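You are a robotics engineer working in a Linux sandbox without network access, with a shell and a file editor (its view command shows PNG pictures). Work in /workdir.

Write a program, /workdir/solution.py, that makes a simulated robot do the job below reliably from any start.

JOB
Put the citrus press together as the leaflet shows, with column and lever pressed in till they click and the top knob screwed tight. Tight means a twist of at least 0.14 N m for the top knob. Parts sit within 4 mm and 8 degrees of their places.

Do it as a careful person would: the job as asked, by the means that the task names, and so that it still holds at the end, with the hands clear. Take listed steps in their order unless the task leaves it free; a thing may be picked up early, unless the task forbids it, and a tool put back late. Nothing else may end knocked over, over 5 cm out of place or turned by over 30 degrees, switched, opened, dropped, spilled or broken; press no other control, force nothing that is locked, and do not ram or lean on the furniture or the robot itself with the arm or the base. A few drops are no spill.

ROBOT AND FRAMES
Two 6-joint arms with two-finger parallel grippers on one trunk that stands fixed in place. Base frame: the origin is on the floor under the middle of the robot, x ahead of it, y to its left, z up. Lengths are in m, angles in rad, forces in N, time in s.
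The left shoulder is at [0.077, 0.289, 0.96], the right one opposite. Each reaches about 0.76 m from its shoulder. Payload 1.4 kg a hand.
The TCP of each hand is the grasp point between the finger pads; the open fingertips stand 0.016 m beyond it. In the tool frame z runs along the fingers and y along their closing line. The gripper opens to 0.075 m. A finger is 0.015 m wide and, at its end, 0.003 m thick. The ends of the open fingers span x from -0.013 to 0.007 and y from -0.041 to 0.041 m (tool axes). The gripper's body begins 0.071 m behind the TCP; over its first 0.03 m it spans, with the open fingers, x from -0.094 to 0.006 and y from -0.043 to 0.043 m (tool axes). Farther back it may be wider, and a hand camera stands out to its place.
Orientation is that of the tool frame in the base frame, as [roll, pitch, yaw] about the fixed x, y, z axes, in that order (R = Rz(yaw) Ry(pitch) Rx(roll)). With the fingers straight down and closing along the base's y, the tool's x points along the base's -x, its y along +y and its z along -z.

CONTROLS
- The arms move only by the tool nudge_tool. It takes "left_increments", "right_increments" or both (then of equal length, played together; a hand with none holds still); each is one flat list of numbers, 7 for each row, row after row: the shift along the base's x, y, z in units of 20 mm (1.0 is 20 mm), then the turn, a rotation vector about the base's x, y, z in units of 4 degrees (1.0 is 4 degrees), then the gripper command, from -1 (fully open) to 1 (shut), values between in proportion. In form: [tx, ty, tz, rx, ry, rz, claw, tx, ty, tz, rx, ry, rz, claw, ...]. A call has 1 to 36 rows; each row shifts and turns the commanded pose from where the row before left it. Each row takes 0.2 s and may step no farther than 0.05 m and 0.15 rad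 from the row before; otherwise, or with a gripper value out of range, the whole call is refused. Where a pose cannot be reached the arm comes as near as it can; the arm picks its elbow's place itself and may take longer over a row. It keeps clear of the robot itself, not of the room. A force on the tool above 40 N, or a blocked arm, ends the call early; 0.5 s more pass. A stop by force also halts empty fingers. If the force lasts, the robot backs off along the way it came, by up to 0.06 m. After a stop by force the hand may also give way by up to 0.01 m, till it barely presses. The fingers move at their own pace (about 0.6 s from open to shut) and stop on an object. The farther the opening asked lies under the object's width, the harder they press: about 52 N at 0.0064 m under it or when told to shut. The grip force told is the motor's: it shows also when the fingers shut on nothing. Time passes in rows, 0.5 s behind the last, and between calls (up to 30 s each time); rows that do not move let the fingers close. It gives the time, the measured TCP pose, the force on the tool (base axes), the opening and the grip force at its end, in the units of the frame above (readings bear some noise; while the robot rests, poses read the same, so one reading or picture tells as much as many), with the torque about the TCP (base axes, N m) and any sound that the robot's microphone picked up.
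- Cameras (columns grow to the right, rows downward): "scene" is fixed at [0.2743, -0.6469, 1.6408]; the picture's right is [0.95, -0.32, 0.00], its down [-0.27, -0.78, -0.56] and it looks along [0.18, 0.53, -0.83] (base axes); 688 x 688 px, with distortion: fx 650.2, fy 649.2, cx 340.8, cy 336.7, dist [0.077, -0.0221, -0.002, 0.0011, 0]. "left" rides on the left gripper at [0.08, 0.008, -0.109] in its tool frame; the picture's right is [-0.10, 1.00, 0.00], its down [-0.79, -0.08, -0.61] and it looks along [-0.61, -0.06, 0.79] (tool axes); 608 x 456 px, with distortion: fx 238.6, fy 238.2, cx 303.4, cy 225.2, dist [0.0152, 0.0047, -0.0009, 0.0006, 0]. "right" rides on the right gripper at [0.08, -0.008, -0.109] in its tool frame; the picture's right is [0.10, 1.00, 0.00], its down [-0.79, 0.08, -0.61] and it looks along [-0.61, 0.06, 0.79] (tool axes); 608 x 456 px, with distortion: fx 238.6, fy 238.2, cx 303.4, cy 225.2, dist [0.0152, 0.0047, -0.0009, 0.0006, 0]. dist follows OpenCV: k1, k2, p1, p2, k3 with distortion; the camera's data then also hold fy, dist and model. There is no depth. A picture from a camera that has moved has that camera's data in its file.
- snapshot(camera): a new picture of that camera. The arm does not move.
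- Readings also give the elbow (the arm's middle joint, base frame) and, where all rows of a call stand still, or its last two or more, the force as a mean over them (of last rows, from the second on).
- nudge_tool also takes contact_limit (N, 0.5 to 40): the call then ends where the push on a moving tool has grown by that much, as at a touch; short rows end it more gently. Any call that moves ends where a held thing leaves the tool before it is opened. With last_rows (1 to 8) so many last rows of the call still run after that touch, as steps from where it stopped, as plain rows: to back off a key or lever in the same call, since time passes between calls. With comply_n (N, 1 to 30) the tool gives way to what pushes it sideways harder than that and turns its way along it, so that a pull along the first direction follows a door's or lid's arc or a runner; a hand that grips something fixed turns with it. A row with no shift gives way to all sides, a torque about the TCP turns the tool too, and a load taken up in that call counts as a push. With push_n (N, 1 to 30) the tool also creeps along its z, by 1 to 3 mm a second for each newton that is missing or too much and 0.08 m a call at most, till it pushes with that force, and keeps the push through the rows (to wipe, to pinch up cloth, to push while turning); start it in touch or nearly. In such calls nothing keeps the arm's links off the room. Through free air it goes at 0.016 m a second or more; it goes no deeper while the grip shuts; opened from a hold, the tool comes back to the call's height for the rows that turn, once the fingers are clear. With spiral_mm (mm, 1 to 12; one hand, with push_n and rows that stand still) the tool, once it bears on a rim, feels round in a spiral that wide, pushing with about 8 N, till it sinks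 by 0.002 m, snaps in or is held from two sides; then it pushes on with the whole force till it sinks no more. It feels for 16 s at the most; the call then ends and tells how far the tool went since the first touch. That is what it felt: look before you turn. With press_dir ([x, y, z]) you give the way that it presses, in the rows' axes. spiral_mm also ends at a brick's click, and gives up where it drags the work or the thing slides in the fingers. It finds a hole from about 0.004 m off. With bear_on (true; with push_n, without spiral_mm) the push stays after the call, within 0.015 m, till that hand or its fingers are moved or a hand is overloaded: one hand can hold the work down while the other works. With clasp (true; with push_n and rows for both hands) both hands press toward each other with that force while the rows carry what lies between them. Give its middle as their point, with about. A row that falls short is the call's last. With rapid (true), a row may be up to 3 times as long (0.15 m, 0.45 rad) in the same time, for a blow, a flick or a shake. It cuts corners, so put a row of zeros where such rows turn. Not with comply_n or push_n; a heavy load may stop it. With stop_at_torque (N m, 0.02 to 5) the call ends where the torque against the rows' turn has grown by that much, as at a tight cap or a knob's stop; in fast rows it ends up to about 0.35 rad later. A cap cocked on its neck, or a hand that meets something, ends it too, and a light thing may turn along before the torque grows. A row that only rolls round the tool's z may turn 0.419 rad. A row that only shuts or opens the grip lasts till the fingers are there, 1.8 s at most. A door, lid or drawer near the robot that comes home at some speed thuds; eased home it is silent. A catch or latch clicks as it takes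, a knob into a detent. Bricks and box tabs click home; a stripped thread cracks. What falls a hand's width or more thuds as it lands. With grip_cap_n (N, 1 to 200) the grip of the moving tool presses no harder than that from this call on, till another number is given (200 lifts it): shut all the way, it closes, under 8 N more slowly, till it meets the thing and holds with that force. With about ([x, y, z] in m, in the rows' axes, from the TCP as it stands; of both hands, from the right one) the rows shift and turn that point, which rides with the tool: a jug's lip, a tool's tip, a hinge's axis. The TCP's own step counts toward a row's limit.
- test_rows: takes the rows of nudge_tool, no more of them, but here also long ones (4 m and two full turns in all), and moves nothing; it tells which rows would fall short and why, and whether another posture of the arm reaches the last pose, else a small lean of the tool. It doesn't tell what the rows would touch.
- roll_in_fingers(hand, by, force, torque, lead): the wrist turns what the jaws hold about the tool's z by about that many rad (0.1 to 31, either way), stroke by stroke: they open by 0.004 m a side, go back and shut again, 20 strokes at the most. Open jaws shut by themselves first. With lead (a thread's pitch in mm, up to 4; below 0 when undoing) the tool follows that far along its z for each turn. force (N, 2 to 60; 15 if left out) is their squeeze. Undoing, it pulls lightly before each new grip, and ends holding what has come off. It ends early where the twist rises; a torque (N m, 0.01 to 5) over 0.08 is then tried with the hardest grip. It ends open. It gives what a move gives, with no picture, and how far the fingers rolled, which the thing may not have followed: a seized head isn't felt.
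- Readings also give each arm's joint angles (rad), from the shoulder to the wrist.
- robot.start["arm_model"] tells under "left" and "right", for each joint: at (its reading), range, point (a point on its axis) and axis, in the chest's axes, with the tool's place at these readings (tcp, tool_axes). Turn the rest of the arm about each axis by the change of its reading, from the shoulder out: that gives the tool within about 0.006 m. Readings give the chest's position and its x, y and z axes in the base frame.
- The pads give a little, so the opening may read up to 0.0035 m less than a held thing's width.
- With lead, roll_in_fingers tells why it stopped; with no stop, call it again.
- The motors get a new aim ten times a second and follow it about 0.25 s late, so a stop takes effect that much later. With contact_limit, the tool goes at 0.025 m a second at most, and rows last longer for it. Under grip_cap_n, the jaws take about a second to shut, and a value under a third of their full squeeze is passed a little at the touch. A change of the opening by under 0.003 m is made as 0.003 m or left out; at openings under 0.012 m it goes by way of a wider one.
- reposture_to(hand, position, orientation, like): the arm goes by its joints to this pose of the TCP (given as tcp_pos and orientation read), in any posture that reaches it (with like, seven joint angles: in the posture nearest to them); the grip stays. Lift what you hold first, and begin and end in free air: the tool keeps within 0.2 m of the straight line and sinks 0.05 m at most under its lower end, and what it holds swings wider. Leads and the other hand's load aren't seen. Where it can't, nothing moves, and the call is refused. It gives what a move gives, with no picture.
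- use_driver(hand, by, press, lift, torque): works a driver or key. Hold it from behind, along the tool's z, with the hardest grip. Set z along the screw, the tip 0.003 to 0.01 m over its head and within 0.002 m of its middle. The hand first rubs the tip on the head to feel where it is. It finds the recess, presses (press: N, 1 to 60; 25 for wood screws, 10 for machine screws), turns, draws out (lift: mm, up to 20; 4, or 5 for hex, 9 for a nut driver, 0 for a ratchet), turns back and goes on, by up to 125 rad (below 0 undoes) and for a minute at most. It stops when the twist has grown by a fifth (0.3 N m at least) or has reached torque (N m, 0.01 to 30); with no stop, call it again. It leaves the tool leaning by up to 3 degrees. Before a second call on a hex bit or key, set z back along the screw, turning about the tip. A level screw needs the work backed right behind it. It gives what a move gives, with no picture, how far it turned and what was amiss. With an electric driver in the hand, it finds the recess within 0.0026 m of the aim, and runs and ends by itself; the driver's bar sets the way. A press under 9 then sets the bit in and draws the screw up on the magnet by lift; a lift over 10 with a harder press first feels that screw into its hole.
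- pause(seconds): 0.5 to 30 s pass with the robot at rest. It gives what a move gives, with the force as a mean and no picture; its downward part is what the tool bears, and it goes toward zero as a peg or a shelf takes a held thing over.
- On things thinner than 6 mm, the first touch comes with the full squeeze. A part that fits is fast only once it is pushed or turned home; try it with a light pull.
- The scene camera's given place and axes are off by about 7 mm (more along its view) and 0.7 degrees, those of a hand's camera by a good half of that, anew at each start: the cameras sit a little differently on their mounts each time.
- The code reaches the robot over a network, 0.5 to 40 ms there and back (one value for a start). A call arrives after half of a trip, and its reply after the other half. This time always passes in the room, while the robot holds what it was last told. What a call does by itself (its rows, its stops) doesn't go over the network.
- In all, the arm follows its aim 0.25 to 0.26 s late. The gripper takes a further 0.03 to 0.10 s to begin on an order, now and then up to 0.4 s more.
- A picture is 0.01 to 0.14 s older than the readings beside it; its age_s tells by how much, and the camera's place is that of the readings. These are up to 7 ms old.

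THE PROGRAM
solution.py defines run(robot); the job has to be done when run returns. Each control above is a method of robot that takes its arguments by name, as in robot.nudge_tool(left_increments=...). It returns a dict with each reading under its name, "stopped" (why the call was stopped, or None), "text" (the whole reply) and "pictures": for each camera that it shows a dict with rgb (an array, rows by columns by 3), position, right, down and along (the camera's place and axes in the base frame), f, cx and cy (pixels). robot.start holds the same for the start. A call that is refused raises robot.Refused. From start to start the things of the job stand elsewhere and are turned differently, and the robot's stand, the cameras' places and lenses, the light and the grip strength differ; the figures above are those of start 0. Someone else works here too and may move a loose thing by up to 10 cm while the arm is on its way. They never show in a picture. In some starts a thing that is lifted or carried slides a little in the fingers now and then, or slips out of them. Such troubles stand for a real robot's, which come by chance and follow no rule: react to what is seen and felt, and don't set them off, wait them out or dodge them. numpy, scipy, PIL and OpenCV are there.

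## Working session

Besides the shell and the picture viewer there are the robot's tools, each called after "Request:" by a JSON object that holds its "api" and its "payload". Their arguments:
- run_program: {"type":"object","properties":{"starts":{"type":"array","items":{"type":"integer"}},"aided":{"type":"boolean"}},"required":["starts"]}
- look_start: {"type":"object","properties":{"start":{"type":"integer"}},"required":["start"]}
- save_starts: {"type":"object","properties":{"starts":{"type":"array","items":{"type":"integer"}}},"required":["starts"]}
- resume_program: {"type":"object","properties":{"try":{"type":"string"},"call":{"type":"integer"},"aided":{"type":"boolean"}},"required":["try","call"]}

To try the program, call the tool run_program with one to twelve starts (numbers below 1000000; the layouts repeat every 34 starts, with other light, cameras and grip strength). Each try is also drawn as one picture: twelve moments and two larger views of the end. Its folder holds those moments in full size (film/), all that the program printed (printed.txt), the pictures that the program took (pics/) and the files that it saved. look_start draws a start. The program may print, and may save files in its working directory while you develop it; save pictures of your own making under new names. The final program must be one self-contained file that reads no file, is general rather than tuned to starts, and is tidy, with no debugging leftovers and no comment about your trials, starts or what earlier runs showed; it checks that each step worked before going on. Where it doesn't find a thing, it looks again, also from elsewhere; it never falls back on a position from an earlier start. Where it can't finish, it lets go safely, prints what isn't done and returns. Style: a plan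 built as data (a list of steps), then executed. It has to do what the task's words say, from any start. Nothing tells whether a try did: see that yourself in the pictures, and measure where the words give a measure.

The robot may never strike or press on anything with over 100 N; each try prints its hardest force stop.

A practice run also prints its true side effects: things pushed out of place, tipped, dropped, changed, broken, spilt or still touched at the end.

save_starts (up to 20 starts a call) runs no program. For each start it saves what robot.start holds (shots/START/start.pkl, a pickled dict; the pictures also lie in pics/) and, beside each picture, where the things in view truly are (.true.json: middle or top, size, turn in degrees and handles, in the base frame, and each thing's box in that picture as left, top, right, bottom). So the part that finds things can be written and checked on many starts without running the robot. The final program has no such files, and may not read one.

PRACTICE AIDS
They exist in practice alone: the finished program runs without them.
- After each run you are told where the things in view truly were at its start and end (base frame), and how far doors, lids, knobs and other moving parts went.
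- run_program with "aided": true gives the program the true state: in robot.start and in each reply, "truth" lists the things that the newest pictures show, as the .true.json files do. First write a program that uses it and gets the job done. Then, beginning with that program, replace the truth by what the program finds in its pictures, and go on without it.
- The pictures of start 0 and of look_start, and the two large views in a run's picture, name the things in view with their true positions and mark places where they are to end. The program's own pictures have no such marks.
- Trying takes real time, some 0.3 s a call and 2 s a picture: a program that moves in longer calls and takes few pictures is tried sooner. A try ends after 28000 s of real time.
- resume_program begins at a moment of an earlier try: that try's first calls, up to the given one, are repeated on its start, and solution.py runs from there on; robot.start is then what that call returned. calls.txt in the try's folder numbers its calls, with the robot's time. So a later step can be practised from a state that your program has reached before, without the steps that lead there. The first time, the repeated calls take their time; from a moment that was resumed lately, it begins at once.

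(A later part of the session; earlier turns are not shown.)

View /workdir/runs/070_start1091/film.png

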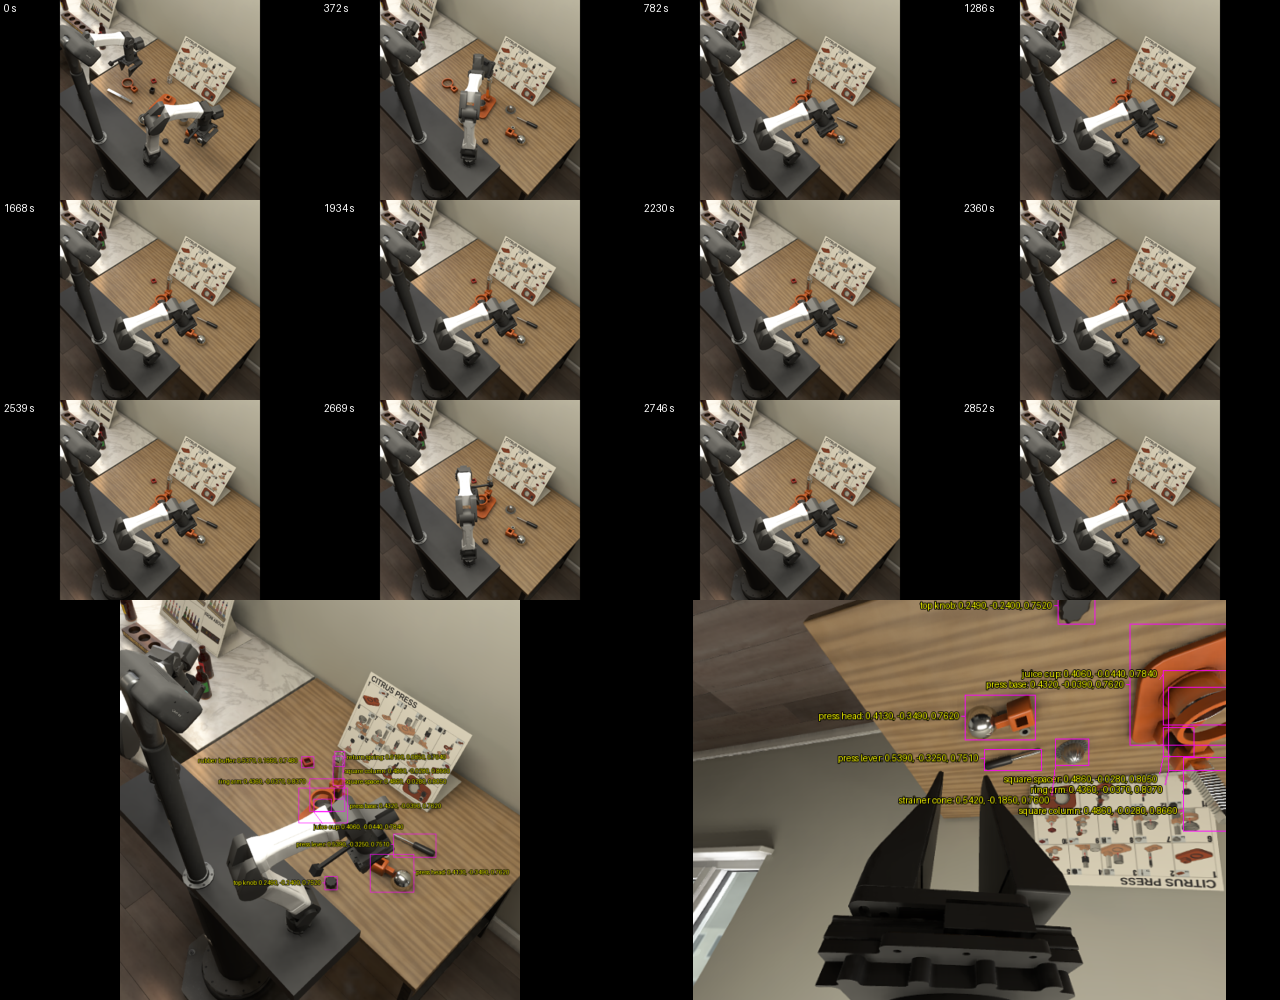

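```bash
cd /workdir; cat runs/070_start1091/printed.txt | head; ls runs/070_start1091/pics | grep png | head -150 | tr '\n' ' '; cat dev/mont.py
```

```text
spacer: the spacer does not go in
spacer: the spacer jams
funnel: stopped in row 9 (left hand): the held thing left the tool; the commanded pose is now the measured one
funnel: not found: funnel
funnel: no way to get at the funnel
funnel: not found: funnel
funnel: not found: funnel
funnel: not found: funnel
funnel: the funnel is not where it was
funnel: not found: funnel
000_left.png 000_right.png 000_scene.png 003_scene.png 005_left.png 007_left.png 010_left.png 012_left.png 016_right.png 018_right.png 021_right.png 023_right.png 027_left.png 030_left.png 032_left.png 035_left.png 039_right.png 042_right.png 043_scene.png 044_scene.png 049_left.png 052_left.png 056_left.png 059_left.png 061_left.png 063_right.png 086_right.png 087_left.png 088_scene.png 093_right.png 095_right.png 099_right.png 1000_left.png 1002_left.png 1004_left.png 1006_left.png 1009_right.png 1011_right.png 1013_right.png 1015_right.png 1017_scene.png 1019_left.png 101_right.png 1021_left.png 1023_left.png 1025_left.png 1028_right.png 1030_right.png 1032_right.png 1034_right.png 1038_scene.png 1040_left.png 1043_right.png 1045_right.png 1046_scene.png 1048_scene.png 104_right.png 1050_left.png 1053_right.png 1055_right.png 1057_scene.png 1059_left.png 1061_left.png 1063_left.png 1065_left.png 1068_right.png 106_left.png 1070_right.png 1072_right.png 1074_right.png 1076_scene.png 1078_left.png 1080_left.png 1083_left.png 1085_left.png 1088_right.png 1090_right.png 1092_right.png 1094_right.png 1096_scene.png 1098_left.png 1100_left.png 1102_left.png 1104_left.png 1107_right.png 1109_right.png 1111_right.png 1113_right.png 1117_scene.png 1119_left.png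 1122_right.png 1124_right.png 1126_scene.png 1128_left.png 1130_left.png 1132_left.png 1134_left.png 1137_right.png 1139_right.png 1142_right.png 1144_right.png 1146_scene.png 1148_left.png 1150_left.png 1152_left.png 1154_left.png 1157_right.png 1159_right.png 115_left.png 1161_right.png 1163_right.png 1165_scene.png 1167_left.png 1169_left.png 116_right.png 1171_left.png 1173_left.png 1176_right.png 1178_right.png 117_scene.png 1180_right.png 1182_right.png 1186_scene.png 1188_left.png 1191_right.png 1193_right.png 1194_scene.png 1197_right.png 1199_right.png 1203_scene.png 1205_left.png 1208_right.png 1210_right.png 1212_scene.png 1214_left.png 1216_left.png 1218_left.png 121_right.png 1220_left.png 1223_right.png 1225_right.png 1227_right.png 1229_right.png 1231_scene.png 1233_left.png 1235_left.png 1237_left.png 1239_left.png 1242_right.png 1244_right.png import sys, cv2, numpy as np
# usage: mont.py out cols scale files... (file may be path@x0,y0,x1,y1)
out=sys.argv[1]; cols=int(sys.argv[2]); sc=float(sys.argv[3]); ims=[]
for f in sys.argv[4:]:
    p,*c=f.split('@'); im=cv2.imread(p)
    if c: x0,y0,x1,y1=map(int,c[0].split(',')); im=im[y0:y1,x0:x1]
    im=cv2.resize(im,None,fx=sc,fy=sc,interpolation=cv2.INTER_CUBIC if sc>1 else cv2.INTER_AREA)
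    cv2.putText(im,p.split('/')[-1][:-4],(3,14),0,0.5,(0,255,0),1); ims.append(im)
H=max(i.shape[0] for i in ims); W=max(i.shape[1] for i in ims)
ims=[np.pad(i,((0,H-i.shape[0]),(0,W-i.shape[1]),(0,0))) for i in ims]
while len(ims)%cols: ims.append(ims[0]*0)
cv2.imwrite(out,np.vstack([np.hstack(ims[i:i+cols]) for i in range(0,len(ims),cols)]))
```

```bash
cd /workdir; grep -n "^class \|^def \|    def " solution.py | sed -n 95,330p | cut -c1-130
```

```text
798:    def grasps(self):
805:def base_lofts():
812:def ring_lofts():
817:def head_lofts():
824:def column_lofts():
830:def funnel_lofts(ledge):
835:def leaflet_lofts(depth):
874:class ArmModel:
884:    def __init__(self, hand):
889:    def ends(self):
893:    def bent(self, q):
896:    def tool(self, q):
900:    def joints(self, tool):
905:    def drawn_in(self, tool, most=0.005):
911:    def slopes(self):
919:def resting_doubt(name, place, turn):
924:class Belief:
927:    def __init__(self):
935:    def put(self, name, local, doubt, carrier=None):
941:    def forget(self, name):
945:    def loosen(self, name, doubt):
950:    def unsettle(self, hand, doubt):
955:    def parts(self, carrier="any"):
958:    def pose(self, name):
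965:    def on_table(self, name):
968:    def slopes(self, name, point):
978:    def between(self, name, other, point=None):
984:    def hand_over(self, name, carrier):
992:    def moved(self, hand, q):
1002:    def learn(self, slopes, doubt, twist, left):
1013:    def pin(self, name, other, T, noise):
1019:    def in_fingers(self, name, shifts, turns):
1025:    def slid(self, name, way):
1030:    def sight(self, view, name, need=0.33):
1062:def box_distance(box, points):
1066:def arm_balls(belief, hand, opening, loaded=True):
1082:class Room:
1085:    def __init__(self, belief, hand, ignore=(), other_arm=None, coming=()):
1096:    def to_things(self, points, radii=0.0, horizon=0.05):
1107:    def to_walls(self, points, radii):
1111:    def to_robot(self, points, radii):
1116:    def to_balls(points, radii, centres, sizes):
1121:    def clearance(self, q, opening, fine=False):
1138:    def route(self, start, goal, opening, chance, margin=0.022):
1145:        def free(a, b):
1151:        def shortened(path):
1184:def jaw_gap(width, extra):
1188:def nearer_first(spot):
1192:def raised(T, height):
1196:def askew(tools, angles):
1205:def tightness(clearance, daring):
1209:def table_cost(grasps, widths, poses, extra, daring):
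1219:class Access:
1225:    def __init__(self, room, grasps, widths, poses, rise, extra, daring, spare=0.06, skews=(0.0,), exact=False):
1241:    def best_column(self, row):
1244:    def postures(self, rows, columns, heights):
1248:    def firm_up(self, rows, columns):
1262:def cheapest_grasps(price, accesses, count=1):
1279:class Leg:
1291:class Ways:
1295:    def __init__(self, belief, name, seat, rise, area, held=None, shunned=(), coming=(), daring=0):
1303:    def room(self, hand, later=False, gone=()):
1306:    def picks(self, later=False):
1311:    def skewed_picks(self):
1318:    def sources(self):
1322:    def sinks(self):
1326:    def least_cost(self, accesses):
1329:    def gets_cut_off(self):
1334:    def best(self, direct=True):
1346:    def leg(self, source, row, goal, cost, final):
1353:    def held_access(self, poses, rise, spare, exact=False):
1357:    def direct(self):
1367:    def spots(self, rest, count=260):
1387:    def by_table(self, sources, rest):
1393:        def onward(end, later, rise, extra):
1430:def best_shove(belief, name, area, chance):
1463:class Sweep:
1471:    def tool(self, place, angle):
1475:def widest_sweep(belief, name, seat):
1500:class Snag(Exception):
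1504:def other_hand(hand):
1508:def eased(count):
1513:class Rig:
1519:    def __init__(self, robot):
1532:    def mount(self, view):
1547:    def reading(self, hand):
1550:    def note(self, reply):
1560:    def tool(self, hand):
1563:    def joints(self, hand):
1566:    def opening(self, hand):
1569:    def twisting(self, hand):
1573:    def room(self, hand, ignore=(), alone=False):
1577:    def play(self, hand, aims, **options):
1596:    def anchor(self, hand):
1609:    def aim_for(self, hand, q):
1615:    def follow(self, hand, postures, **options):
1626:    def travel(self, hand, goal, ignore=()):
1645:    def come_to_rest(self):
1648:    def travel_to_best(self, hand, postures, scores):
1658:    def park(self, hand):
1662:    def slide(self, hand, goal, step=0.012, **options):
1671:    def settle(self, hand, goal, sideways=0.001, upward=0.0018, point=(0, 0, 0), tries=5):
1684:    def trim(self, hand, twist):
1691:    def strain(self, hand, q):
1695:    def press(self, hand, goal, force, stir=0.0, rows=2):
1703:    def jab(self, hand, goal, force):
1711:    def jaws(self, hand, opening, force=None):
1715:    def picture(self, camera):
1721:    def mask(self, view):
1734:    def study(self, view, first=(), only=None):
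1747:    def look(self, camera, first=()):
1755:    def viewpoints(self, hand, target, distances):
1782:class Volume:
1785:    def __init__(self, views, known, cell, height):
1814:    def offsets(self, points):
1819:    def candidates(self, part, rest, count):
1846:def level(fit):
1850:class Finder:
1851:    def __init__(self, rig):
1854:    def look_over(self, hand, spot, distances):
1866:    def tour(self, stops, distances):
1873:    def close_ups(self, spot):
1877:    def missing(self):
1880:    def search(self, views=()):
1897:    def drop_unseen(self, views):
1906:    def revisit(self, views):
1918:    def known(self):
1922:    def clearest(part, T, views):
1923:        def size(view):
1929:    def checked(self, part, T, views, on_table=True):
1943:    def propped(self, part, T, views):
1953:    def rated(self, part, volume, views, count):
1962:    def overlaps(self, part, T):
1964:        def clash(one, other, between):
1972:    def find(self, names, views, cell=0.005, height=0.065, need=0.68):
1990:    def admit(self, name, T):
1998:    def find_among(self, name, poses, views, need):
2009:    def turn_stud_right(self, views):
2033:    def find_base(self, views):
2047:    def calibrate(self, hand):
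2061:class Hands:
2064:    def __init__(self, rig):
2068:    def reach(self, hand, tool, ignore=()):
2074:    def roomiest(self, hand, tool, width):
2078:        def worth(opening):
2084:    def get_ready(self, hand, opening):
2095:    def make_sure_of(self, name, hand, margin):
2102:    def pinch(self, name, leg, force):
2106:        def grasp(height=0.0):
2123:    def drag(self, name, leg):
2134:    def shove(self, name, hand, first, last):
2147:    def take(self, name, leg, force):
2163:    def lift(self, hand):
2166:    def see_swing(self, name, leg):
2174:    def rename(self, change):
2179:    def holds(self):
2183:    def check_hold(self):
2187:    def look_at_held(self, others=()):
2192:    def tool_for(self, goal):
2196:    def set_down(self, goal):
2208:    def let_go(self):
2216:    def give_up(self):
2222:    def free(self, hand):
2230:    def way_out(self, hand, tool):
2243:    def withdraw(self, hand):
2246:    def enter(self, hand, tool, names):
2253:    def watch(self, hand, target, worker, anew):
2270:class Handle:
2278:class Step:
2291:class Fitter:
2292:    def __init__(self, rig):
2296:    def stand_back(self):
2308:    def carry_out(self, action, step):
2321:    def survey(self, _):
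2329:    def draw_near(self, step):
2342:    def bring_near(self, step):
2347:        def way_to_spot():
2371:    def ways(self, step, daring, coming=()):
2374:    def shove(self, step, stroke):
2381:    def shove_instead(self, step, leg):
2389:    def fit(self, step):
2400:    def get_bearings(self, step):
2414:    def take_stock(self, step):
2439:    def seat(self, step):
2449:    def off_seat(self, step):
2453:    def seated(self, step):
2457:    def next_leg(self, step, daring):
2462:    def mount(self, step):
2489:    def draw_out(self, step):
2499:    def insert(self, step, leg):
2503:        def at(height):
2506:        def height():
2509:        def sunk_to(level, pushes, guided=False):
2564:    def check_footing(self, step, camera):
2575:    def clicked(self):
2578:    def bear_down(self, hand, most, give):
2586:    def press_home(self, step):
2614:    def start_thread(self, hand, tool):
2624:    def screw(self, step):
2633:        def at(angle):
2636:        def swing(end):
2644:        def regrip(end):
2650:        def height():
2655:        def twisted_tight():
2711:def run(robot):
```

```bash
cd /workdir; ls runs/070_start1091/pics | grep png | sort -n | sed -n 45,130p | tr '\n' ' '; echo; sed -n 2061,2250p solution.py
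```

```text
150_right.png 151_left.png 153_left.png 166_right.png 167_left.png 170_left.png 183_right.png 184_left.png 186_left.png 205_scene.png 207_right.png 209_right.png 211_left.png 237_scene.png 239_right.png 246_right.png 249_right.png 251_right.png 257_right.png 260_right.png 262_right.png 264_left.png 290_left.png 291_right.png 292_scene.png 296_left.png 298_left.png 302_left.png 304_left.png 307_left.png 309_right.png 331_right.png 332_left.png 333_scene.png 337_left.png 340_left.png 346_left.png 354_scene.png 356_left.png 359_right.png 361_right.png 363_scene.png 365_left.png 367_left.png 369_left.png 371_left.png 374_right.png 376_right.png 380_right.png 382_right.png 384_scene.png 386_left.png 389_left.png 391_left.png 393_left.png 396_right.png 398_right.png 401_right.png 403_right.png 406_scene.png 408_left.png 411_left.png 414_left.png 416_left.png 419_right.png 423_right.png 426_right.png 428_right.png 432_scene.png 434_left.png 437_right.png 439_right.png 440_scene.png 442_scene.png 444_left.png 447_right.png 449_right.png 451_scene.png 453_left.png 455_left.png 457_left.png 459_left.png 462_right.png 464_right.png 466_right.png 468_right.png 
class Hands:
    """Takes parts up, looks at them in the fingers and sets them down."""

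    def __init__(self, rig):
        self.rig, self.belief = rig, rig.belief
        self.name, self.held, self.origin = None, None, None

    def reach(self, hand, tool, ignore=()):
        q = self.belief.arms[hand].joints(tool)
        if leeway(q) < 0:
            raise Snag("out of reach")
        self.rig.travel(hand, q, ignore)

    def roomiest(self, hand, tool, width):
        """The opening with which the fingers pass down to a grasp with the most room."""
        room, tools = self.rig.room(hand), np.array([raised(tool, height) for height in np.linspace(0, 0.03, 5)])

        def worth(opening):
            points, radii = gripper_balls(round(opening, 3), True)
            return min(room.to_things(placed(tools, points), radii).min(), 0.008) - 0.03 * opening

        return max((jaw_gap(width, extra) for extra in (0.01, 0.014, 0.018, 0.024)), key=worth)

    def get_ready(self, hand, opening):
        """Get the other arm out of the way, and set the empty fingers to an opening where they meet nothing in doing so."""
        rig, room = self.rig, self.rig.room(hand, alone=True)
        rig.park(other_hand(hand))
        if min(room.clearance(rig.joints(hand), width, True) for width in np.linspace(rig.opening(hand), opening, 4)) < 0.012:
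            rig.park(hand)
        rig.jaws(hand, opening, 200)
        if rig.opening(hand) > opening + 0.004:
            rig.jaws(hand, FULL_OPEN)
            raise Snag("something is between the fingers")

    def make_sure_of(self, name, hand, margin):
        """Look at a part on the way to it; the margin is how many mm and degrees it may have shifted."""
        self.belief.loosen(name, spread_of((margin, margin, 0), (0, 0, margin * (PARTS[name].turns < 9))))
        fit = self.rig.look(hand, [name]).get(name)
        if fit and fit.seen > 30 and fit.support < 0.4 * PARTS[name].crisp:
            raise Snag(f"the {name} is not where it was")

    def pinch(self, name, leg, force):
        """Bring the fingers round a part, looking on the way, and shut them."""
        rig, belief, hand = self.rig, self.belief, leg.hand

        def grasp(height=0.0):
            return belief.arms[hand].drawn_in(raised(askew(belief.pose(name) @ leg.variant @ leg.grasp, leg.skew), height))

        self.get_ready(hand, FULL_OPEN if leg.skew else self.roomiest(hand, grasp(), leg.width))
        self.reach(hand, grasp(PICK_RISE))
        for height, margin, within in ((0.025, 3.0, 0.002), (0.0, 1.0, 0.0015)):
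            self.make_sure_of(name, hand, margin)
            ended = rig.slide(hand, grasp(height))
            if ended:
                raise Snag(ended)
            rig.settle(hand, grasp(height), within, 0.0015 + height / 5, tries=3)
        if gap(rig.tool(hand), grasp())[0] > 0.005:
            raise Snag(f"the fingers do not get round the {name}")
        rig.jaws(hand, 0.0, force)
        if not max(leg.width - 0.005, 0.0005) < rig.opening(hand) < leg.width + (0.025 if leg.skew else 0.003):
            raise Snag(f"the fingers did not close on the {name}")

    def drag(self, name, leg):
        """Slide a thing over the table to the leg's goal."""
        rig, belief, hand = self.rig, self.belief, leg.hand
        self.pinch(name, leg, 200)
        start, lay = rig.tool(hand), belief.pose(name)
        rig.slide(hand, leg.goal @ inv(lay) @ start, 0.006)
        belief.put(name, shift(*(rig.tool(hand) - start)[:2, 3]) @ lay, resting_doubt(name, 6, 5))
        self.free(hand)
        for camera in (hand, "scene"):
            rig.look(camera, [name])

    def shove(self, name, hand, first, last):
        """Push a part over the table with shut fingers, which go from the first tool pose to the last."""
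        rig, lay = self.rig, self.belief.pose(name)
        self.get_ready(hand, SHUT)
        self.reach(hand, raised(first, PICK_RISE))
        self.make_sure_of(name, hand, 3.0)
        first, last = shift(*(self.belief.pose(name) - lay)[:3, 3]) @ [first, last]
        if not rig.slide(hand, first):
            rig.settle(hand, first, 0.002, 0.0015, tries=3)
        if gap(rig.tool(hand), first)[0] < 0.005:
            rig.slide(hand, last, 0.004)
        self.lift(hand)

    def take(self, name, leg, force):
        rig, belief, hand = self.rig, self.belief, leg.hand
        self.pinch(name, leg, force)
        if leg.skew:
            leg = replace(leg, width=max(leg.width, rig.opening(hand)))
            self.see_swing(name, leg)
        self.name, self.held, self.origin = name, leg, belief.pose(name) @ leg.variant
        belief.hand_over(name, hand)
        belief.loosen(name, belief.in_fingers(name, (0.5, 3, 0.5), (3, 1, 3)))
        if not leg.skew:
            square = belief.in_fingers(name, (50, 0.3, 50), (0.7, 50, 0.7))
            belief.pin(name, hand, rig.tool(hand) @ inv(leg.variant @ leg.grasp), square)
        belief.arms[hand].mass, belief.arms[hand].wobble = PARTS[name].mass, 0.5 if leg.width > 0.008 else 5.0
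        self.lift(hand)
        self.look_at_held()

    def lift(self, hand):
        self.rig.slide(hand, self.belief.arms[hand].drawn_in(raised(self.rig.tool(hand), PICK_RISE), 0.025))

    def see_swing(self, name, leg):
        """See how far a part that was pinched askew has swung into line."""
        view, lies, doubt = self.rig.picture(leg.hand), self.belief.pose(name), resting_doubt(name, 5, 6)
        square = lies @ leg.variant @ leg.grasp
        fits = [Fit(view, PARTS[name].mesh, askew(square, share * leg.skew) @ inv(square) @ lies, doubt) for share in (1, 0.7, 0.35, 0)]
        self.belief.put(name, level(max(fits, key=lambda fit: fit.support)), doubt)
        self.rig.study(view, [name])

    def rename(self, change):
        """The held part has turned out to lie in the fingers otherwise than was thought, by a change in its own frame."""
        self.belief.put(self.name, self.belief.local[self.name] @ change, spread_of(2, 1), self.held.hand)
        self.origin = self.origin @ inv(self.held.variant) @ change @ self.held.variant

    def holds(self):
        held = self.held
        return held is not None and self.rig.opening(held.hand) > max(held.width - (0.02 if held.skew else 0.007), 0.0005)

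    def check_hold(self):
        if not self.holds():
            raise Snag(f"the {self.name} slipped out of the fingers")

    def look_at_held(self, others=()):
        self.check_hold()
        self.belief.loosen(self.name, self.belief.slid(self.name, 1.5))
        self.rig.look(self.held.hand, [self.name, *others])

    def tool_for(self, goal):
        self.check_hold()
        return goal @ inv(self.belief.local[self.name] @ self.held.variant)

    def set_down(self, goal):
        rig, hand, name, variant = self.rig, self.held.hand, self.name, self.held.variant
        self.reach(hand, self.tool_for(raised(goal, 0.04)))
        self.look_at_held()
        rig.slide(hand, self.tool_for(raised(goal, 0.008)))
        rig.settle(hand, self.tool_for(raised(goal, 0.005)), 0.003, 0.0015, tries=3)
        rig.slide(hand, self.tool_for(raised(goal, -0.005)), 0.004)
        self.let_go()
        self.belief.put(name, goal @ inv(variant), resting_doubt(name, 4, 4))
        self.withdraw(hand)
        rig.look(hand, [name])

    def let_go(self):
        rig, hand = self.rig, self.held.hand
        self.belief.hand_over(self.name, None)
        self.belief.arms[hand].mass = 0.0
        rig.slide(hand, rig.tool(hand))
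        rig.jaws(hand, jaw_gap(self.held.width, PICK_GAP), 200)
        self.name, self.held = None, None

    def give_up(self):
        """The held part is gone from the fingers."""
        self.belief.forget(self.name)
        self.belief.arms[self.held.hand].mass = 0.0
        self.name, self.held = None, None

    def free(self, hand):
        """Open the fingers if they are shut on something, and get them away from whatever is near."""
        rig = self.rig
        if rig.asked[hand] == 0:
            rig.jaws(hand, jaw_gap(rig.opening(hand), PICK_GAP), 200)
        if rig.room(hand, alone=True).clearance(rig.joints(hand), rig.opening(hand)) < 0.015:
            self.withdraw(hand)

    def way_out(self, hand, tool):
        """The tool pose at the end of the freest straight way out of this one, for the open fingers."""
        room, options = self.rig.room(hand), [(-1.0, tool)]
        for back, up, length in itertools.product((0, 1, 3), (0, 1), (0.03, 0.06)):
            if back or up:
                way = unit(up * UP - back * tool[:3, 2])
                tools = np.array([shift(*way * d) @ tool for d in np.linspace(0.004, length, 8)])
                q = room.arm.joints(tools)
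                if leeway(q).min() > 0:
                    clear = np.minimum(room.clearance(q, self.rig.opening(hand), True), 0.02)
                    options.append((4 * min(clear.min(), 0.004) + clear[-1] + 0.3 * clear.mean() + 0.01 * length, tools[-1]))
        return max(options, key=lambda option: option[0])[1]

    def withdraw(self, hand):
        self.rig.slide(hand, self.way_out(hand, self.rig.tool(hand)), 0.015)

    def enter(self, hand, tool, names):
        """Bring the open fingers round the first of the named parts, and look on the way."""
        local = inv(self.belief.pose(names[0])) @ tool
        self.reach(hand, self.way_out(hand, tool))
        self.rig.look(hand, names)
```

```bash
cd /workdir; sed -n 770,870p solution.py; sed -n 1176,1428p solution.py
```

```text
    @cached_property
    def solid(self):
        return Solid(self.lofts, cell=max(1.0, self.mesh.radius / 0.08 if self.mesh.radius > 0.11 else 0))

    def layer(self, distance):
        """Points about 8 mm apart, that far off the part's surface."""
        shell = np.argwhere(abs(self.solid.grid - distance) < 0.7 * self.solid.cell) * self.solid.cell + self.solid.low
        return shell[np.unique(np.round(shell / 0.008), axis=0, return_index=True)[1]]

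    @cached_property
    def hull(self):
        return self.layer(0.0)

    @cached_property
    def halo(self):
        """Points around the part, but for those in a round part's hollow."""
        points = self.layer(0.008 if self.mesh.radius < 0.2 else 0.014)
        return points[(points @ self.wrapping[:, :3].T + self.wrapping[:, 3]).max(1) > 0.004] if self.turns > 4 else points

    @cached_property
    def wrapping(self):
        """The planes of the convex hull."""
        return ConvexHull(np.vstack([ring for rings in self.lofts for ring in rings]) * MM).equations

    def tints(self, points):
        return np.where(self.steel(*(points / MM).T), GREY, self.tint) if self.steel else np.full(len(points), self.tint)

    @cached_property
    def grasps(self):
        tools, costs = zip(*(pinch.grasps(self) for pinch in self.pinches))
        widths = np.repeat([pinch.width for pinch in self.pinches], [len(c) for c in costs])
        needed = (np.vstack(tools)[:, 2, 2] < 0.05) | (len(self.alike) == self.turns)
        return np.vstack(tools)[needed], np.concatenate(costs)[needed], widths[needed]


def base_lofts():
    plate = [ring * np.c_[1 - 0.00136 * (ring[:, 1] + 55), np.ones((len(ring), 2))]
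             for ring in bevelled(59.9, 95, 30.4, 0, 17.9, 2.8, y=-55, facets=6, foot=6.4)]
    return [capped(plate), sleeve(20.3, 10.5, 0.8, 17.91, 45, 2.2, foot=0),
            lathe([(30.2, 17.91), (33, 17.91), (33, 22), (30.2, 22), (30.2, 17.91)], y=-80)]


def ring_lofts():
    return [sleeve(19, 10.5, 3, 0, 27, 3), lathe([(34.2, 0), (40.9, 0), (40.9, 19.7), (34.2, 19.7), (34.2, 0)], y=-80),
            capped(bevelled(7.8, 14, 1, 0.1, 20.7, 1, y=-29, foot=0))]


def head_lofts():
    dome = [(0, 0), (35, 0), (35, 11), (28.2, 22.5), (23.2, 32.8), (13.9, 39), (0, 41)]
    hub = [(0, 11.9), (10.7, 11.9), (10.7, 33.9), (5.7, 33.9), (5.7, 13), (0, 13)]
    return [sleeve(20, 10.5, 3, 0, 45, 3.2, half_y=22), capped(bevelled(7.9, 17.6, 2, 14.7, 35.4, 2, y=-32.6)),
            lathe(dome, y=-80), lathe(hub, x=38, facets=24), capped(bevelled(15.5, 10.9, 1, 0.2, 11.9, 1, x=33.5))]


def column_lofts():
    sections = ((8, 0), (10, 3), (10, 112), (9.78, 114), (9.78, 180), (10, 182), (10, 201), (8.1, 204))
    return [capped([oblong(half, half, 0, z, facets=1) for half, z in sections]),
            lathe([(0, 204.01), (3.7, 204.01), (3.7, 216), (0, 216)], facets=16)]


def funnel_lofts(ledge):
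    return [lathe([(13.8, 0), (14.4, 0), (14.4, 7.9), (32.6, 15.7), (39.4, 27), (39.4, 42), (38.4, 42), (38.4, ledge),
                   (31.9, ledge), (31.9, 16.7), (13.8, 8.3), (13.8, 0)])]


def leaflet_lofts(depth):
    return [capped([oblong(210, depth / 2, 0, 0, y=depth / 2 - 96.5, facets=1), oblong(210, 0.5, 0, 265, y=40, facets=1)])]


PARTS = {part.name: part for part in [
    Part("base", base_lofts(), (0, 0, 0), [Pinch(40.6, (24, 42), 17, turn=turn) for turn in (0, 90)], mass=0, tint=ORANGE),
    Part("column", column_lofts(), (0, 0, 18), [Pinch(20, (70, 135), 9), Pinch(20, (20, 190), 9, cost=0.5)],
         turns=4, mass=0.23, rest=LYING, grain=4, fold=0.9),
    Part("cup", [lathe([(0, 0), (27.9, 0), (27.8, 52), (27, 52), (27, 1.6), (0, 1.6)])], (0, -80, 18),
         [Pinch(56, (16, 51))], turns=24, mass=0.12, halfway=90),
    Part("spacer", [sleeve(15, 10.5, 2, 0, 40, 2)], (0, 0, 45), [Pinch(30, (2, 38), 12.5)], turns=4, mass=0.12,
         tint=BLACK, reversible=True),
    Part("ring arm", ring_lofts(), (0, 0, 85),
         [Pinch(38, (3, 24), 16)] + [Pinch(7, (2, 19), at=(37.5 * np.sin(a * DEG), -80 - 37.5 * np.cos(a * DEG)),
                                           turn=a + 90, cost=1.1) for a in (-120, -90, -45, 0, 45, 90, 120)],
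         mass=0.25, balance=(0, -40, 11), tint=ORANGE),
    Part("funnel", funnel_lofts(31.3), (0, -80, 78), [Pinch(2, (32, 42), at=(38.9, 0))], turns=24, drawn=funnel_lofts(29.3),
         halfway=75),
    Part("strainer", [lathe([(0, 0), (35.5, 0), (35.5, 2.5), (25, 2.5), (24.6, 13), (21.5, 25), (11.7, 36), (0, 42)])],
         (0, -80, 108), [Pinch(49, (4, 17))], turns=24, halfway=45),
    Part("spring", [lathe([(15.5, 0), (18, 0), (18, 48), (15.5, 48), (15.5, 0)])], (0, 0, 112), [Pinch(36, (2, 46))], turns=24,
         drawn=[wire(16.65, 0.85, *coil) for coil in ((6.5, 2.2, 47.2), (1, 1.21, 1.21), (1, 46.79, 46.79))],
         crisp=0.5, phases=5, reversible=True),
    Part("head", head_lofts(), (0, 0, 160),
         [Pinch(40, (3, 42), 19), Pinch(44, (3, 42), 17, turn=90), Pinch(16, (16, 33), 14, at=(0, -35))],
         mass=0.35, balance=(4, -40, 20), crisp=0.6, tint=ORANGE, steel=lambda x, y, z: (y < -50) | ((x > 24) & (z > 12))),
    Part("buffer", [sleeve(17.1, 10.5, 3.4, 0, 16, 3)], (0, 0, 205), [Pinch(34, (2.5, 13.5), 13.5)], turns=4, tint=RED,
         reversible=True),
    Part("knob", [lathe([(4.3, 0), (11.9, 0), (11.9, 8.5), (18.3, 8.5), (18.3, 20.4), (15.5, 24), (0, 24), (0, 14), (4.3, 14),
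                         (4.3, 0)])], (0, 0, 222), [Pinch(36, (9, 21))], turns=24, tint=BLACK, crisp=0.6, halfway=90),
    Part("lever", [lathe([(0, 0), (4.6, 0), (4.6, 69.7), (9.1, 69.7), (10.9, 74.3), (10.9, 136), (7.4, 142), (0, 142)], facets=24)],
         (38, 0, 173), [Pinch(21.8, (75, 120)), Pinch(9.6, (40, 68), cost=0.3)], turns=36, mass=0.1, rest=LYING,
         tint=BLACK, steel=lambda x, y, z: z < 70),
    Part("leaflet", leaflet_lofts(193), drawn=leaflet_lofts(1), tint=PAPER, headings=(-126, -54), grain=3),
]}


# ---------------------------------------------------------------- choosing grasps

PICK_RISE, PICK_GAP, DROP_GAP = 0.05, 0.014, 0.010
SHOVE, SHUT, FAR = 0.06, 0.001, 0.635
SKEWS = np.array([-48, -36, -24, -12, 12, 24, 36, 48]) * DEG


def jaw_gap(width, extra):
    return min(FULL_OPEN, width + extra)


def nearer_first(spot):
    return sorted(HANDS, key=lambda hand: np.linalg.norm(SHOULDER[hand] - spot))


def raised(T, height):
    return shift(z=height) @ T


def askew(tools, angles):
    """Tool poses turned about the upright through the middle of their pads."""
    turn, out = turning(2, angles), tools.copy()
    pads = 0.008 * tools[..., :3, 2]
    out[..., :3, :3] = turn @ tools[..., :3, :3]
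    out[..., :3, 3] += pads - (turn @ pads[..., None])[..., 0]
    return out


def tightness(clearance, daring):
    return np.where(clearance > 0.002 - 0.003 * daring, 2 * np.maximum(1 - clearance / 0.014, 0) ** 2, np.inf)


def table_cost(grasps, widths, poses, extra, daring):
    """For each grasp and each pose of a part: the cost of coming close to the table. Fingers may point no higher than level."""
    levels, back = np.unique(np.round(poses[:, 2], 5), axis=0, return_inverse=True)
    lowest = np.zeros((len(grasps), len(levels)))
    for row, (grasp, width) in enumerate(zip(grasps, widths)):
        points, radii = gripper_balls(round(jaw_gap(width, extra), 3), True)
        lowest[row] = ((levels[:, :3] @ carry(grasp, points).T - radii).min(1) + levels[:, 3]) * (levels @ grasp[:, 2] < 0.1)
    return tightness(lowest - TABLE_TOP, daring)[:, back.ravel()]


class Access:
    """What it costs one hand to go straight down to a part with each of some grasps, for each of some poses of the part.
    With skews, the hand comes turned by each of them as well, and the part is to swing into line as the fingers close.
    The more daring, the less room is asked for, at the joints' stops and round the hand. Where the place has to be met
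    exactly, a stretched arm is dear."""

    def __init__(self, room, grasps, widths, poses, rise, extra, daring, spare=0.06, skews=(0.0,), exact=False):
        self.room, self.grasps, self.widths, self.extra, self.daring = room, grasps, widths, extra, daring
        self.poses, self.skews = np.tile(poses, (len(skews), 1, 1)), np.repeat(skews, len(poses))
        self.heights = np.linspace(0, rise, 3 + int(rise / 0.04))
        self.cost = np.full((len(grasps), len(self.poses)), np.inf)
        self.stage = np.zeros(self.cost.shape, np.int8)
        self.low = table_cost(grasps, widths, self.poses, extra, daring)
        able = np.isfinite(self.low)
        for rows, columns in (part.T for part in np.array_split(np.argwhere(able), 1 + able.sum() // 10000)):
            q = self.postures(rows, columns, self.heights[[0, len(self.heights) // 2, -1]])
            room_left = leeway(q).min(1)
            awkward = 3 * np.maximum(0.35 - room_left, 0) + 0.1 * np.nan_to_num(q[:, 0, 4:] ** 2).sum(1)
            awkward += self.low[rows, columns] + 2 * abs(self.skews[columns]) + 0.7 * (self.skews[columns] != 0)
            awkward += 20 * exact * overstretch(q).max(1)
            self.cost[rows, columns] = np.where(room_left > spare - 0.05 * daring, awkward, np.inf)

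    def best_column(self, row):
        return np.where(self.stage[row] == 2, self.cost[row], np.inf).argmin()

    def postures(self, rows, columns, heights):
        tools = askew(self.poses[columns] @ self.grasps[rows], self.skews[columns])
        return self.room.arm.joints(tools[:, None] + heights[:, None, None] * np.outer(np.eye(4)[2], np.eye(4)[3]))

    def firm_up(self, rows, columns):
        """Take these entries one stage further: a rough look at the lowest pose first, then a close one along the way."""
        stages = np.where(np.isfinite(self.cost[rows, columns]), self.stage[rows, columns], 2)
        stages[(stages == 1) & (np.cumsum(stages == 1) > 40)] = 2
        for width, fine in itertools.product(np.unique(self.widths[rows]), (0, 1)):
            chosen = (self.widths[rows] == width) & (stages == fine)
            at = rows[chosen], columns[chosen]
            if chosen.any():
                q = self.postures(*at, self.heights if fine else self.heights[:1])
                price = tightness(self.room.clearance(q, jaw_gap(width, self.extra), bool(fine)).min(1), self.daring)
                self.cost[at] += np.maximum(price - self.low[at], 0) if fine else np.where(np.isinf(price), np.inf, 0)
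                self.stage[at] += 1


def cheapest_grasps(price, accesses, count=1):
    """The grasps with the least total cost over the accesses, fully checked, as rows and their totals."""
    for impatience in np.linspace(0, 2, 100) ** 2:
        costs = [access.cost + impatience * (access.stage < 2) for access in accesses]
        total = price + sum(cost.min(1) for cost in costs)
        rows = np.argsort(total)[:400]
        rows = rows[np.isfinite(total[rows])]
        columns = [cost[rows].argmin(1) for cost in costs]
        checked = np.all([access.stage[rows, at] == 2 for access, at in zip(accesses, columns)], 0)
        if checked[:count].all():
            break
        for access, at in zip(accesses, columns):
            access.firm_up(rows, at)
    return rows[checked][:count], total[rows[checked][:count]]


@dataclass
class Leg:
    """One carry. The grasp is the tool's pose in the part's frame turned by `variant`, and so is the goal."""
    hand: str
    grasp: np.ndarray
    width: float
    variant: np.ndarray
    goal: np.ndarray
    cost: float
    final: bool
    skew: float = 0.0


class Ways:
    """The ways to get one part to its seat: at once, or by way of a free spot on the table. What is `coming` will stand in
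    the way by the time the part goes onto its seat."""

    def __init__(self, belief, name, seat, rise, area, held=None, shunned=(), coming=(), daring=0):
        self.belief, self.part, self.seat, self.area, self.coming = belief, PARTS[name], seat, area, coming
        self.rise, self.held, self.lies, self.daring = rise, held, belief.pose(name), daring
        self.grasps, price, self.widths = self.part.grasps
        self.price = price + sum(0.5 * (self.widths == leg.width) * (abs(self.grasps - leg.grasp).max((1, 2)) < 0.3)
                                 for leg in shunned)
        self.in_hand = held and inv(belief.local[name] @ held.variant)

    def room(self, hand, later=False, gone=()):
        return Room(self.belief, hand, [self.part.name, *gone], coming=self.coming if later else ())

    def picks(self, later=False):
        gone = [part.name for part, _ in self.coming if later]
        return [Access(self.room(hand, later, gone), self.grasps, self.widths, self.lies @ self.part.alike, PICK_RISE, PICK_GAP,
                       self.daring - later) for hand in HANDS]

    def skewed_picks(self):
        if self.part.turns > 4 and abs(self.lies[2, 2]) > 0.9:
            return []
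        return [Access(Room(self.belief, hand), self.grasps, self.widths, self.lies @ self.part.alike, PICK_RISE, FULL_OPEN,
                       self.daring, 0.02, SKEWS) for hand in HANDS]

    @cached_property
    def sources(self):
        return [] if self.held else self.picks()

    @cached_property
    def sinks(self):
        return [Access(self.room(hand, True), self.grasps, self.widths, self.seat @ self.part.alike, self.rise, DROP_GAP,
                       self.daring, exact=True) for hand in HANDS]

    def least_cost(self, accesses):
        return min((cost for access in accesses for cost in cheapest_grasps(self.price, [access])[1]), default=np.inf)

    def gets_cut_off(self):
        """Whether the part will be out of reach, or nearly, once that which is coming stands there."""
        later = self.least_cost(self.picks(True))
        return later > 2.5 and min(self.least_cost(self.sources) + 0.7, 9) < later

    def best(self, direct=True):
        """The cheapest first leg; the more roundabout ways are thought of only while there is no good one."""
        options = [lambda: direct and self.direct(), lambda: self.by_table(self.sources, self.part.rest)]
        if not self.held:
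            options.append(lambda: self.by_table(self.skewed_picks(), self.part.rest))
        options += [lambda rest=rest: self.by_table(self.sources, rest) for rest in self.part.stages(self.lies)]
        legs = []
        for rank, option in enumerate(options):
            if min((leg.cost for leg in legs), default=np.inf) > 3 + rank:
                legs += filter(None, [option()])
        return min(legs, key=lambda leg: leg.cost, default=None)

    def leg(self, source, row, goal, cost, final):
        if self.held:
            return Leg(self.held.hand, self.in_hand, self.held.width, self.held.variant, goal, cost, final)
        column = source.best_column(row)
        return Leg(source.room.arm.hand, self.grasps[row], self.widths[row], self.part.alike[column % len(self.part.alike)],
                   goal, cost, final, source.skews[column])

    def held_access(self, poses, rise, spare, exact=False):
        return Access(self.room(self.held.hand), self.in_hand[None], np.array([self.held.width]), poses, rise, DROP_GAP,
                      self.daring, spare, exact=exact)

    def direct(self):
        if self.held:
            sink = self.held_access(self.seat @ self.part.alike, self.rise, 0.02, exact=True)
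            options = [(None, sink, cheapest_grasps(np.zeros(1), [sink]))]
        else:
            options = [(*ends, cheapest_grasps(self.price, ends)) for ends in zip(self.sources, self.sinks)]
        legs = [self.leg(source, row, sink.poses[sink.best_column(row)], cost, True)
                for source, sink, found in options for row, cost in zip(*found)]
        return min(legs, key=lambda leg: leg.cost, default=None)

    def spots(self, rest, count=260):
        """Poses in which the part can rest clear of all else, each in several like variants, and a cost for each."""
        chance, room = np.random.default_rng(2), self.room("left", True)
        low, high = self.area.min(0), self.area.max(0)
        outline = carry(rest, self.part.hull[::3])
        middle = shift(*-carry(rest, self.part.balance)[:2])
        spots, costs = [], []
        for _ in range(12 * count):
            spot = shift(*chance.uniform(low, high), TABLE_TOP) @ rot_z(chance.uniform(-np.pi, np.pi)) @ middle
            points = carry(spot, outline)
            if all(cv2.pointPolygonTest(self.area, tuple(p), False) > 0 for p in points[::5, :2]):
                free = room.to_things(points)
                if free > 0.02:
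                    spots.append(spot @ rest)
                    costs.append(25 * (0.05 - free))
            if len(spots) == count:
                break
        variants = self.part.alike[::max(1, self.part.turns // 12)]
        return np.reshape(spots, (-1, 1, 4, 4)) @ variants, np.array(costs)

    def by_table(self, sources, rest):
        spots, crowding = self.spots(rest)
        if not len(spots):
            return None
        poses = spots.reshape(-1, 4, 4)

        def onward(end, later, rise, extra):
            low = table_cost(self.grasps, self.widths, spots[0], extra, self.daring).min(1)
            rows, price = cheapest_grasps(self.price + low, [end], 120)
            room = self.room(end.room.arm.hand, later)
            return end, rows, price - low[rows], Access(room, self.grasps[rows], self.widths[rows], poses, rise, extra, self.daring)

        firsts = ([(None, [0], np.zeros(1), self.held_access(raised(poses, 0.003), 0.04, 0.06))] if self.held else
                  [onward(source, False, 0.04, DROP_GAP) for source in sources])
        seconds = [onward(sink, True, PICK_RISE, PICK_GAP) for sink in self.sinks]
        sides = [[option for option in side if len(option[1])] for side in (firsts, seconds)]
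        if not all(sides):
            return None
        for impatience in np.linspace(0, 2, 80) ** 2:
            tables = [np.vstack([price[:, None] + access.cost + impatience * (2 - access.stage) / 2 for _, _, price, access in side])
                      for side in sides]
            tables = [table.reshape(len(table), len(spots), -1) for table in tables]
            total = crowding + sum(table.min((0, 2)) for table in tables)
            ranked = np.argsort(total)[:60]
            ranked = ranked[np.isfinite(total[ranked])]
            if not len(ranked):
                return None
            sure, chosen = True, []
            for side, table in zip(sides, tables):
                lines, variant = np.divmod(table[:, ranked].transpose(1, 0, 2).reshape(len(ranked), -1).argmin(1), spots.shape[1])
                columns = ranked * spots.shape[1] + variant
                for end, rows, _, access in side:
                    mine = (lines >= 0) & (lines < len(rows))
                    if mine[0]:
                        sure &= access.stage[lines[0], columns[0]] == 2
                        chosen.append((end, rows[lines[0]], poses[columns[0]]))
                    access.firm_up(lines[mine], columns[mine])
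                    lines = lines - len(rows)
            if sure:
                return self.leg(*chosen[0], total[ranked[0]] + 1, False)
        return None
```

```bash
cd /workdir; sed -n 330,362p runs/070_start1091/calls.txt; P=runs/070_start1091/pics; python dev/mont.py v/f1091.png 3 0.75 $P/333_scene.png@100,150,688,600 $P/337_left.png $P/340_left.png $P/346_left.png $P/354_scene.png@100,150,688,600 $P/356_left.png; sed -n 1575,1712p solution.py
```

```text
330 595.9 s snapshot
331 600.3 s nudge_tool
332 600.3 s snapshot
333 602.7 s nudge_tool
334 602.7 s snapshot
335 605.1 s nudge_tool
336 605.1 s snapshot
337 609.7 s nudge_tool
338 609.8 s snapshot
339 616.9 s nudge_tool
340 619.3 s nudge_tool
341 619.3 s snapshot
342 622.3 s nudge_tool
343 622.3 s snapshot
344 624.9 s nudge_tool
345 627.9 s pause
346 627.9 s snapshot
347 630.7 s nudge_tool
348 630.7 s snapshot
349 657.1 s nudge_tool
350 657.1 s snapshot
351 659.1 s nudge_tool
352 659.1 s snapshot
353 663.2 s nudge_tool
354 666.2 s pause
355 666.2 s snapshot
356 668.8 s nudge_tool
357 668.8 s snapshot
358 671.4 s nudge_tool
359 671.4 s snapshot
360 675.4 s nudge_tool
361 678.0 s nudge_tool
362 678.0 s snapshot
        return Room(self.belief, hand, ignore, None if alone else arm_balls(self.belief, other, self.opening(other)))

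    def play(self, hand, aims, **options):
        """Send the commanded poses as rows, slower where the arm is stretched; returns why they ended early, or None."""
        rows, last = [], self.aim[hand]
        for aim in aims:
            step, elbows = twist_between(last, aim), np.nan_to_num(backward(hand, np.array([last, aim]))[:, 2], nan=JOINT_LOW[2])
            elbow_pace = np.interp(elbows.mean(), (0.55, STRETCHED, 1.2), (0.025, 0.07, 0.25))
            count = 1 + int(max(np.linalg.norm(step[:3]) / 0.048, np.linalg.norm(step[3:]) / 0.145, np.ptp(elbows) / elbow_pace))
            rows += [[*step[:3] / count / 0.02, *step[3:] / count / (4 * DEG), 1 - 2 * self.asked[hand] / FULL_OPEN]] * count
            last = aim
        for first in range(0, len(rows), 36):
            flat = [float(x) for row in rows[first:first + 36] for x in row]
            self.note(self.robot.nudge_tool(**{hand + "_increments": flat}, **options))
            ended = self.reply["stopped"] or next((str(value) for key, value in self.reply.items() if "out of reach" in key), None)
            if ended:
                self.anchor(hand)
                return ended
        self.aim[hand] = last
        return None

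    def anchor(self, hand):
        """Rows count from the commanded pose, which an early end leaves unknown: name it anew, right where the arm is."""
        arm = self.belief.arms[hand]
        arm.load, self.way[hand], self.bias[hand], self.wanted[hand] = arm.mass, np.zeros(6), np.zeros(6), arm.q
        aim = self.aim_for(hand, arm.q)
        try:
            self.note(self.robot.reposture_to(hand=hand, position=aim[:3, 3].tolist(), like=list(self.reply[hand + "_joint angles"]),
                                              orientation=Rotation.from_matrix(aim[:3, :3]).as_euler("xyz").tolist()))
            self.adrift[hand] = bool(self.reply["stopped"])
        except self.robot.Refused:
            self.adrift[hand] = True
        self.aim[hand] = self.reading(hand) if self.adrift[hand] else aim

    def aim_for(self, hand, q):
        """The pose to command for a posture: ahead of each joint's friction and of the load's sag."""
        weight = holding_torques(hand, q, self.belief.arms[hand].load) - holding_torques(hand, q, 0.0)
        ahead = self.way[hand] * self.DRAG + self.bias[hand] - weight / self.STIFFNESS
        return forward(hand, np.clip(q + ahead, JOINT_LOW - [0, 0, 0.12, 0, 0, 0], JOINT_HIGH))

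    def follow(self, hand, postures, **options):
        """Go through joint postures; returns why that ended early, or None."""
        if leeway(np.array(postures)).min() < -0.12:
            raise Snag("out of reach")
        aims, last = [], self.joints(hand)
        for q in postures:
            self.way[hand] = np.clip(self.way[hand] + (q - last) / 0.002, -1, 1)
            aims.append(self.aim_for(hand, q))
            self.wanted[hand] = last = q
        return self.play(hand, aims, **options)

    def travel(self, hand, goal, ignore=()):
        """Go to a joint posture by a free way."""
        if self.adrift[hand]:
            self.anchor(hand)
        path = self.room(hand, ignore).route(self.joints(hand), goal, self.opening(hand), self.chance)
        if path is None:
            raise Snag("no free way")
        postures = []
        for a, b in zip(path, path[1:]):
            tools = forward(hand, np.linspace(a, b, 9))
            length, turn = np.sum([gap(A, B) for A, B in zip(tools, tools[1:])], 0)
            count = 2 + int(max(length / 0.03, turn / 0.095, abs(b - a).max() / 0.12))
            postures += [a + (b - a) * u for u in eased(count)] + [b]
        ended = self.follow(hand, postures)
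        if ended:
            raise Snag(ended)
        if goal[2] < STRETCHED:
            self.come_to_rest()

    def come_to_rest(self):
        self.note(self.robot.pause(seconds=2.5))

    def travel_to_best(self, hand, postures, scores):
        """Go to the best of the postures that can be got to; tells whether one could."""
        for q in postures[np.argsort(-scores)[:3]]:
            try:
                self.travel(hand, q)
                return True
            except Snag:
                continue
        return False

    def park(self, hand):
        if abs(self.joints(hand) - PARKED[hand]).max() > 0.1:
            self.travel(hand, PARKED[hand])

    def slide(self, hand, goal, step=0.012, **options):
        """Go to a tool pose in a straight line; returns why it ended early, or None."""
        arm = self.belief.arms[hand]
        start, arm.load = self.tool(hand), arm.mass
        twist = twist_between(start, goal)
        count = 1 + int(max(np.linalg.norm(twist[:3]) / step, np.linalg.norm(twist[3:]) / 0.06))
        tools = np.array([nudged(start, twist * u) for u in eased(count)])
        return self.follow(hand, arm.joints(tools), **options)

    def settle(self, hand, goal, sideways=0.001, upward=0.0018, point=(0, 0, 0), tries=5):
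        """Correct in free air till a point of the tool frame is where the goal puts it; tells whether it got there."""
        wanted = self.belief.arms[hand].joints(goal)
        for attempt in range(tries + 1):
            miss = carry(goal, point) - carry(self.tool(hand), point)
            if np.linalg.norm(miss[:2]) < sideways and abs(miss[2]) < upward and gap(self.tool(hand), goal)[1] < 0.8 * DEG:
                return True
            if attempt < tries:
                self.trim(hand, 0.5 * twist_between(forward(hand, self.joints(hand)), forward(hand, self.wanted[hand])))
                if self.follow(hand, [wanted]):
                    break
        return False

    def trim(self, hand, twist):
        """Aim ahead by a twist of the tool, but for what of it would only stretch a straight arm."""
        weights = np.array([1, 1, 1, 0.3, 0.3, 0.3])
        slopes = weights[:, None] * jacobian(hand, self.joints(hand))
        bias = self.bias[hand] + np.linalg.solve(slopes.T @ slopes + 0.025 ** 2 * np.eye(6), slopes.T @ (weights * twist))
        self.bias[hand] = bias / max(1, abs(bias).max() / 0.04)

    def strain(self, hand, q):
        """How far the most strained joint gives for each newton that the tool presses down with."""
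        return (abs(holding_torques(hand, q, 1 / 9.81) - holding_torques(hand, q, 0.0)) / self.STIFFNESS).max(-1)

    def press(self, hand, goal, force, stir=0.0, rows=2):
        """Stay at the goal and bear down by straining the joints, while circling in ever wider and then narrower rounds."""
        arm, run = self.belief.arms[hand], np.arange(1, rows + 1)
        radii = stir * abs(np.sin(np.pi * run / rows)) ** 0.7
        tools = np.array([shift(r * np.cos(k), r * np.sin(k)) @ goal for k, r in zip(run, radii)])
        arm.load = arm.mass - force / 9.81
        return self.follow(hand, arm.joints(tools))

    def jab(self, hand, goal, force):
        """One short push down on the spot; a lasting strain of that size would count as a blocked arm."""
        arm, aims = self.belief.arms[hand], []
        for share in (0.5, 1, 0.5, 0):
            arm.load = arm.mass - share * force / 9.81
            aims.append(self.aim_for(hand, arm.joints(goal)))
        return self.play(hand, aims)

    def jaws(self, hand, opening, force=None):
        self.asked[hand] = opening
```

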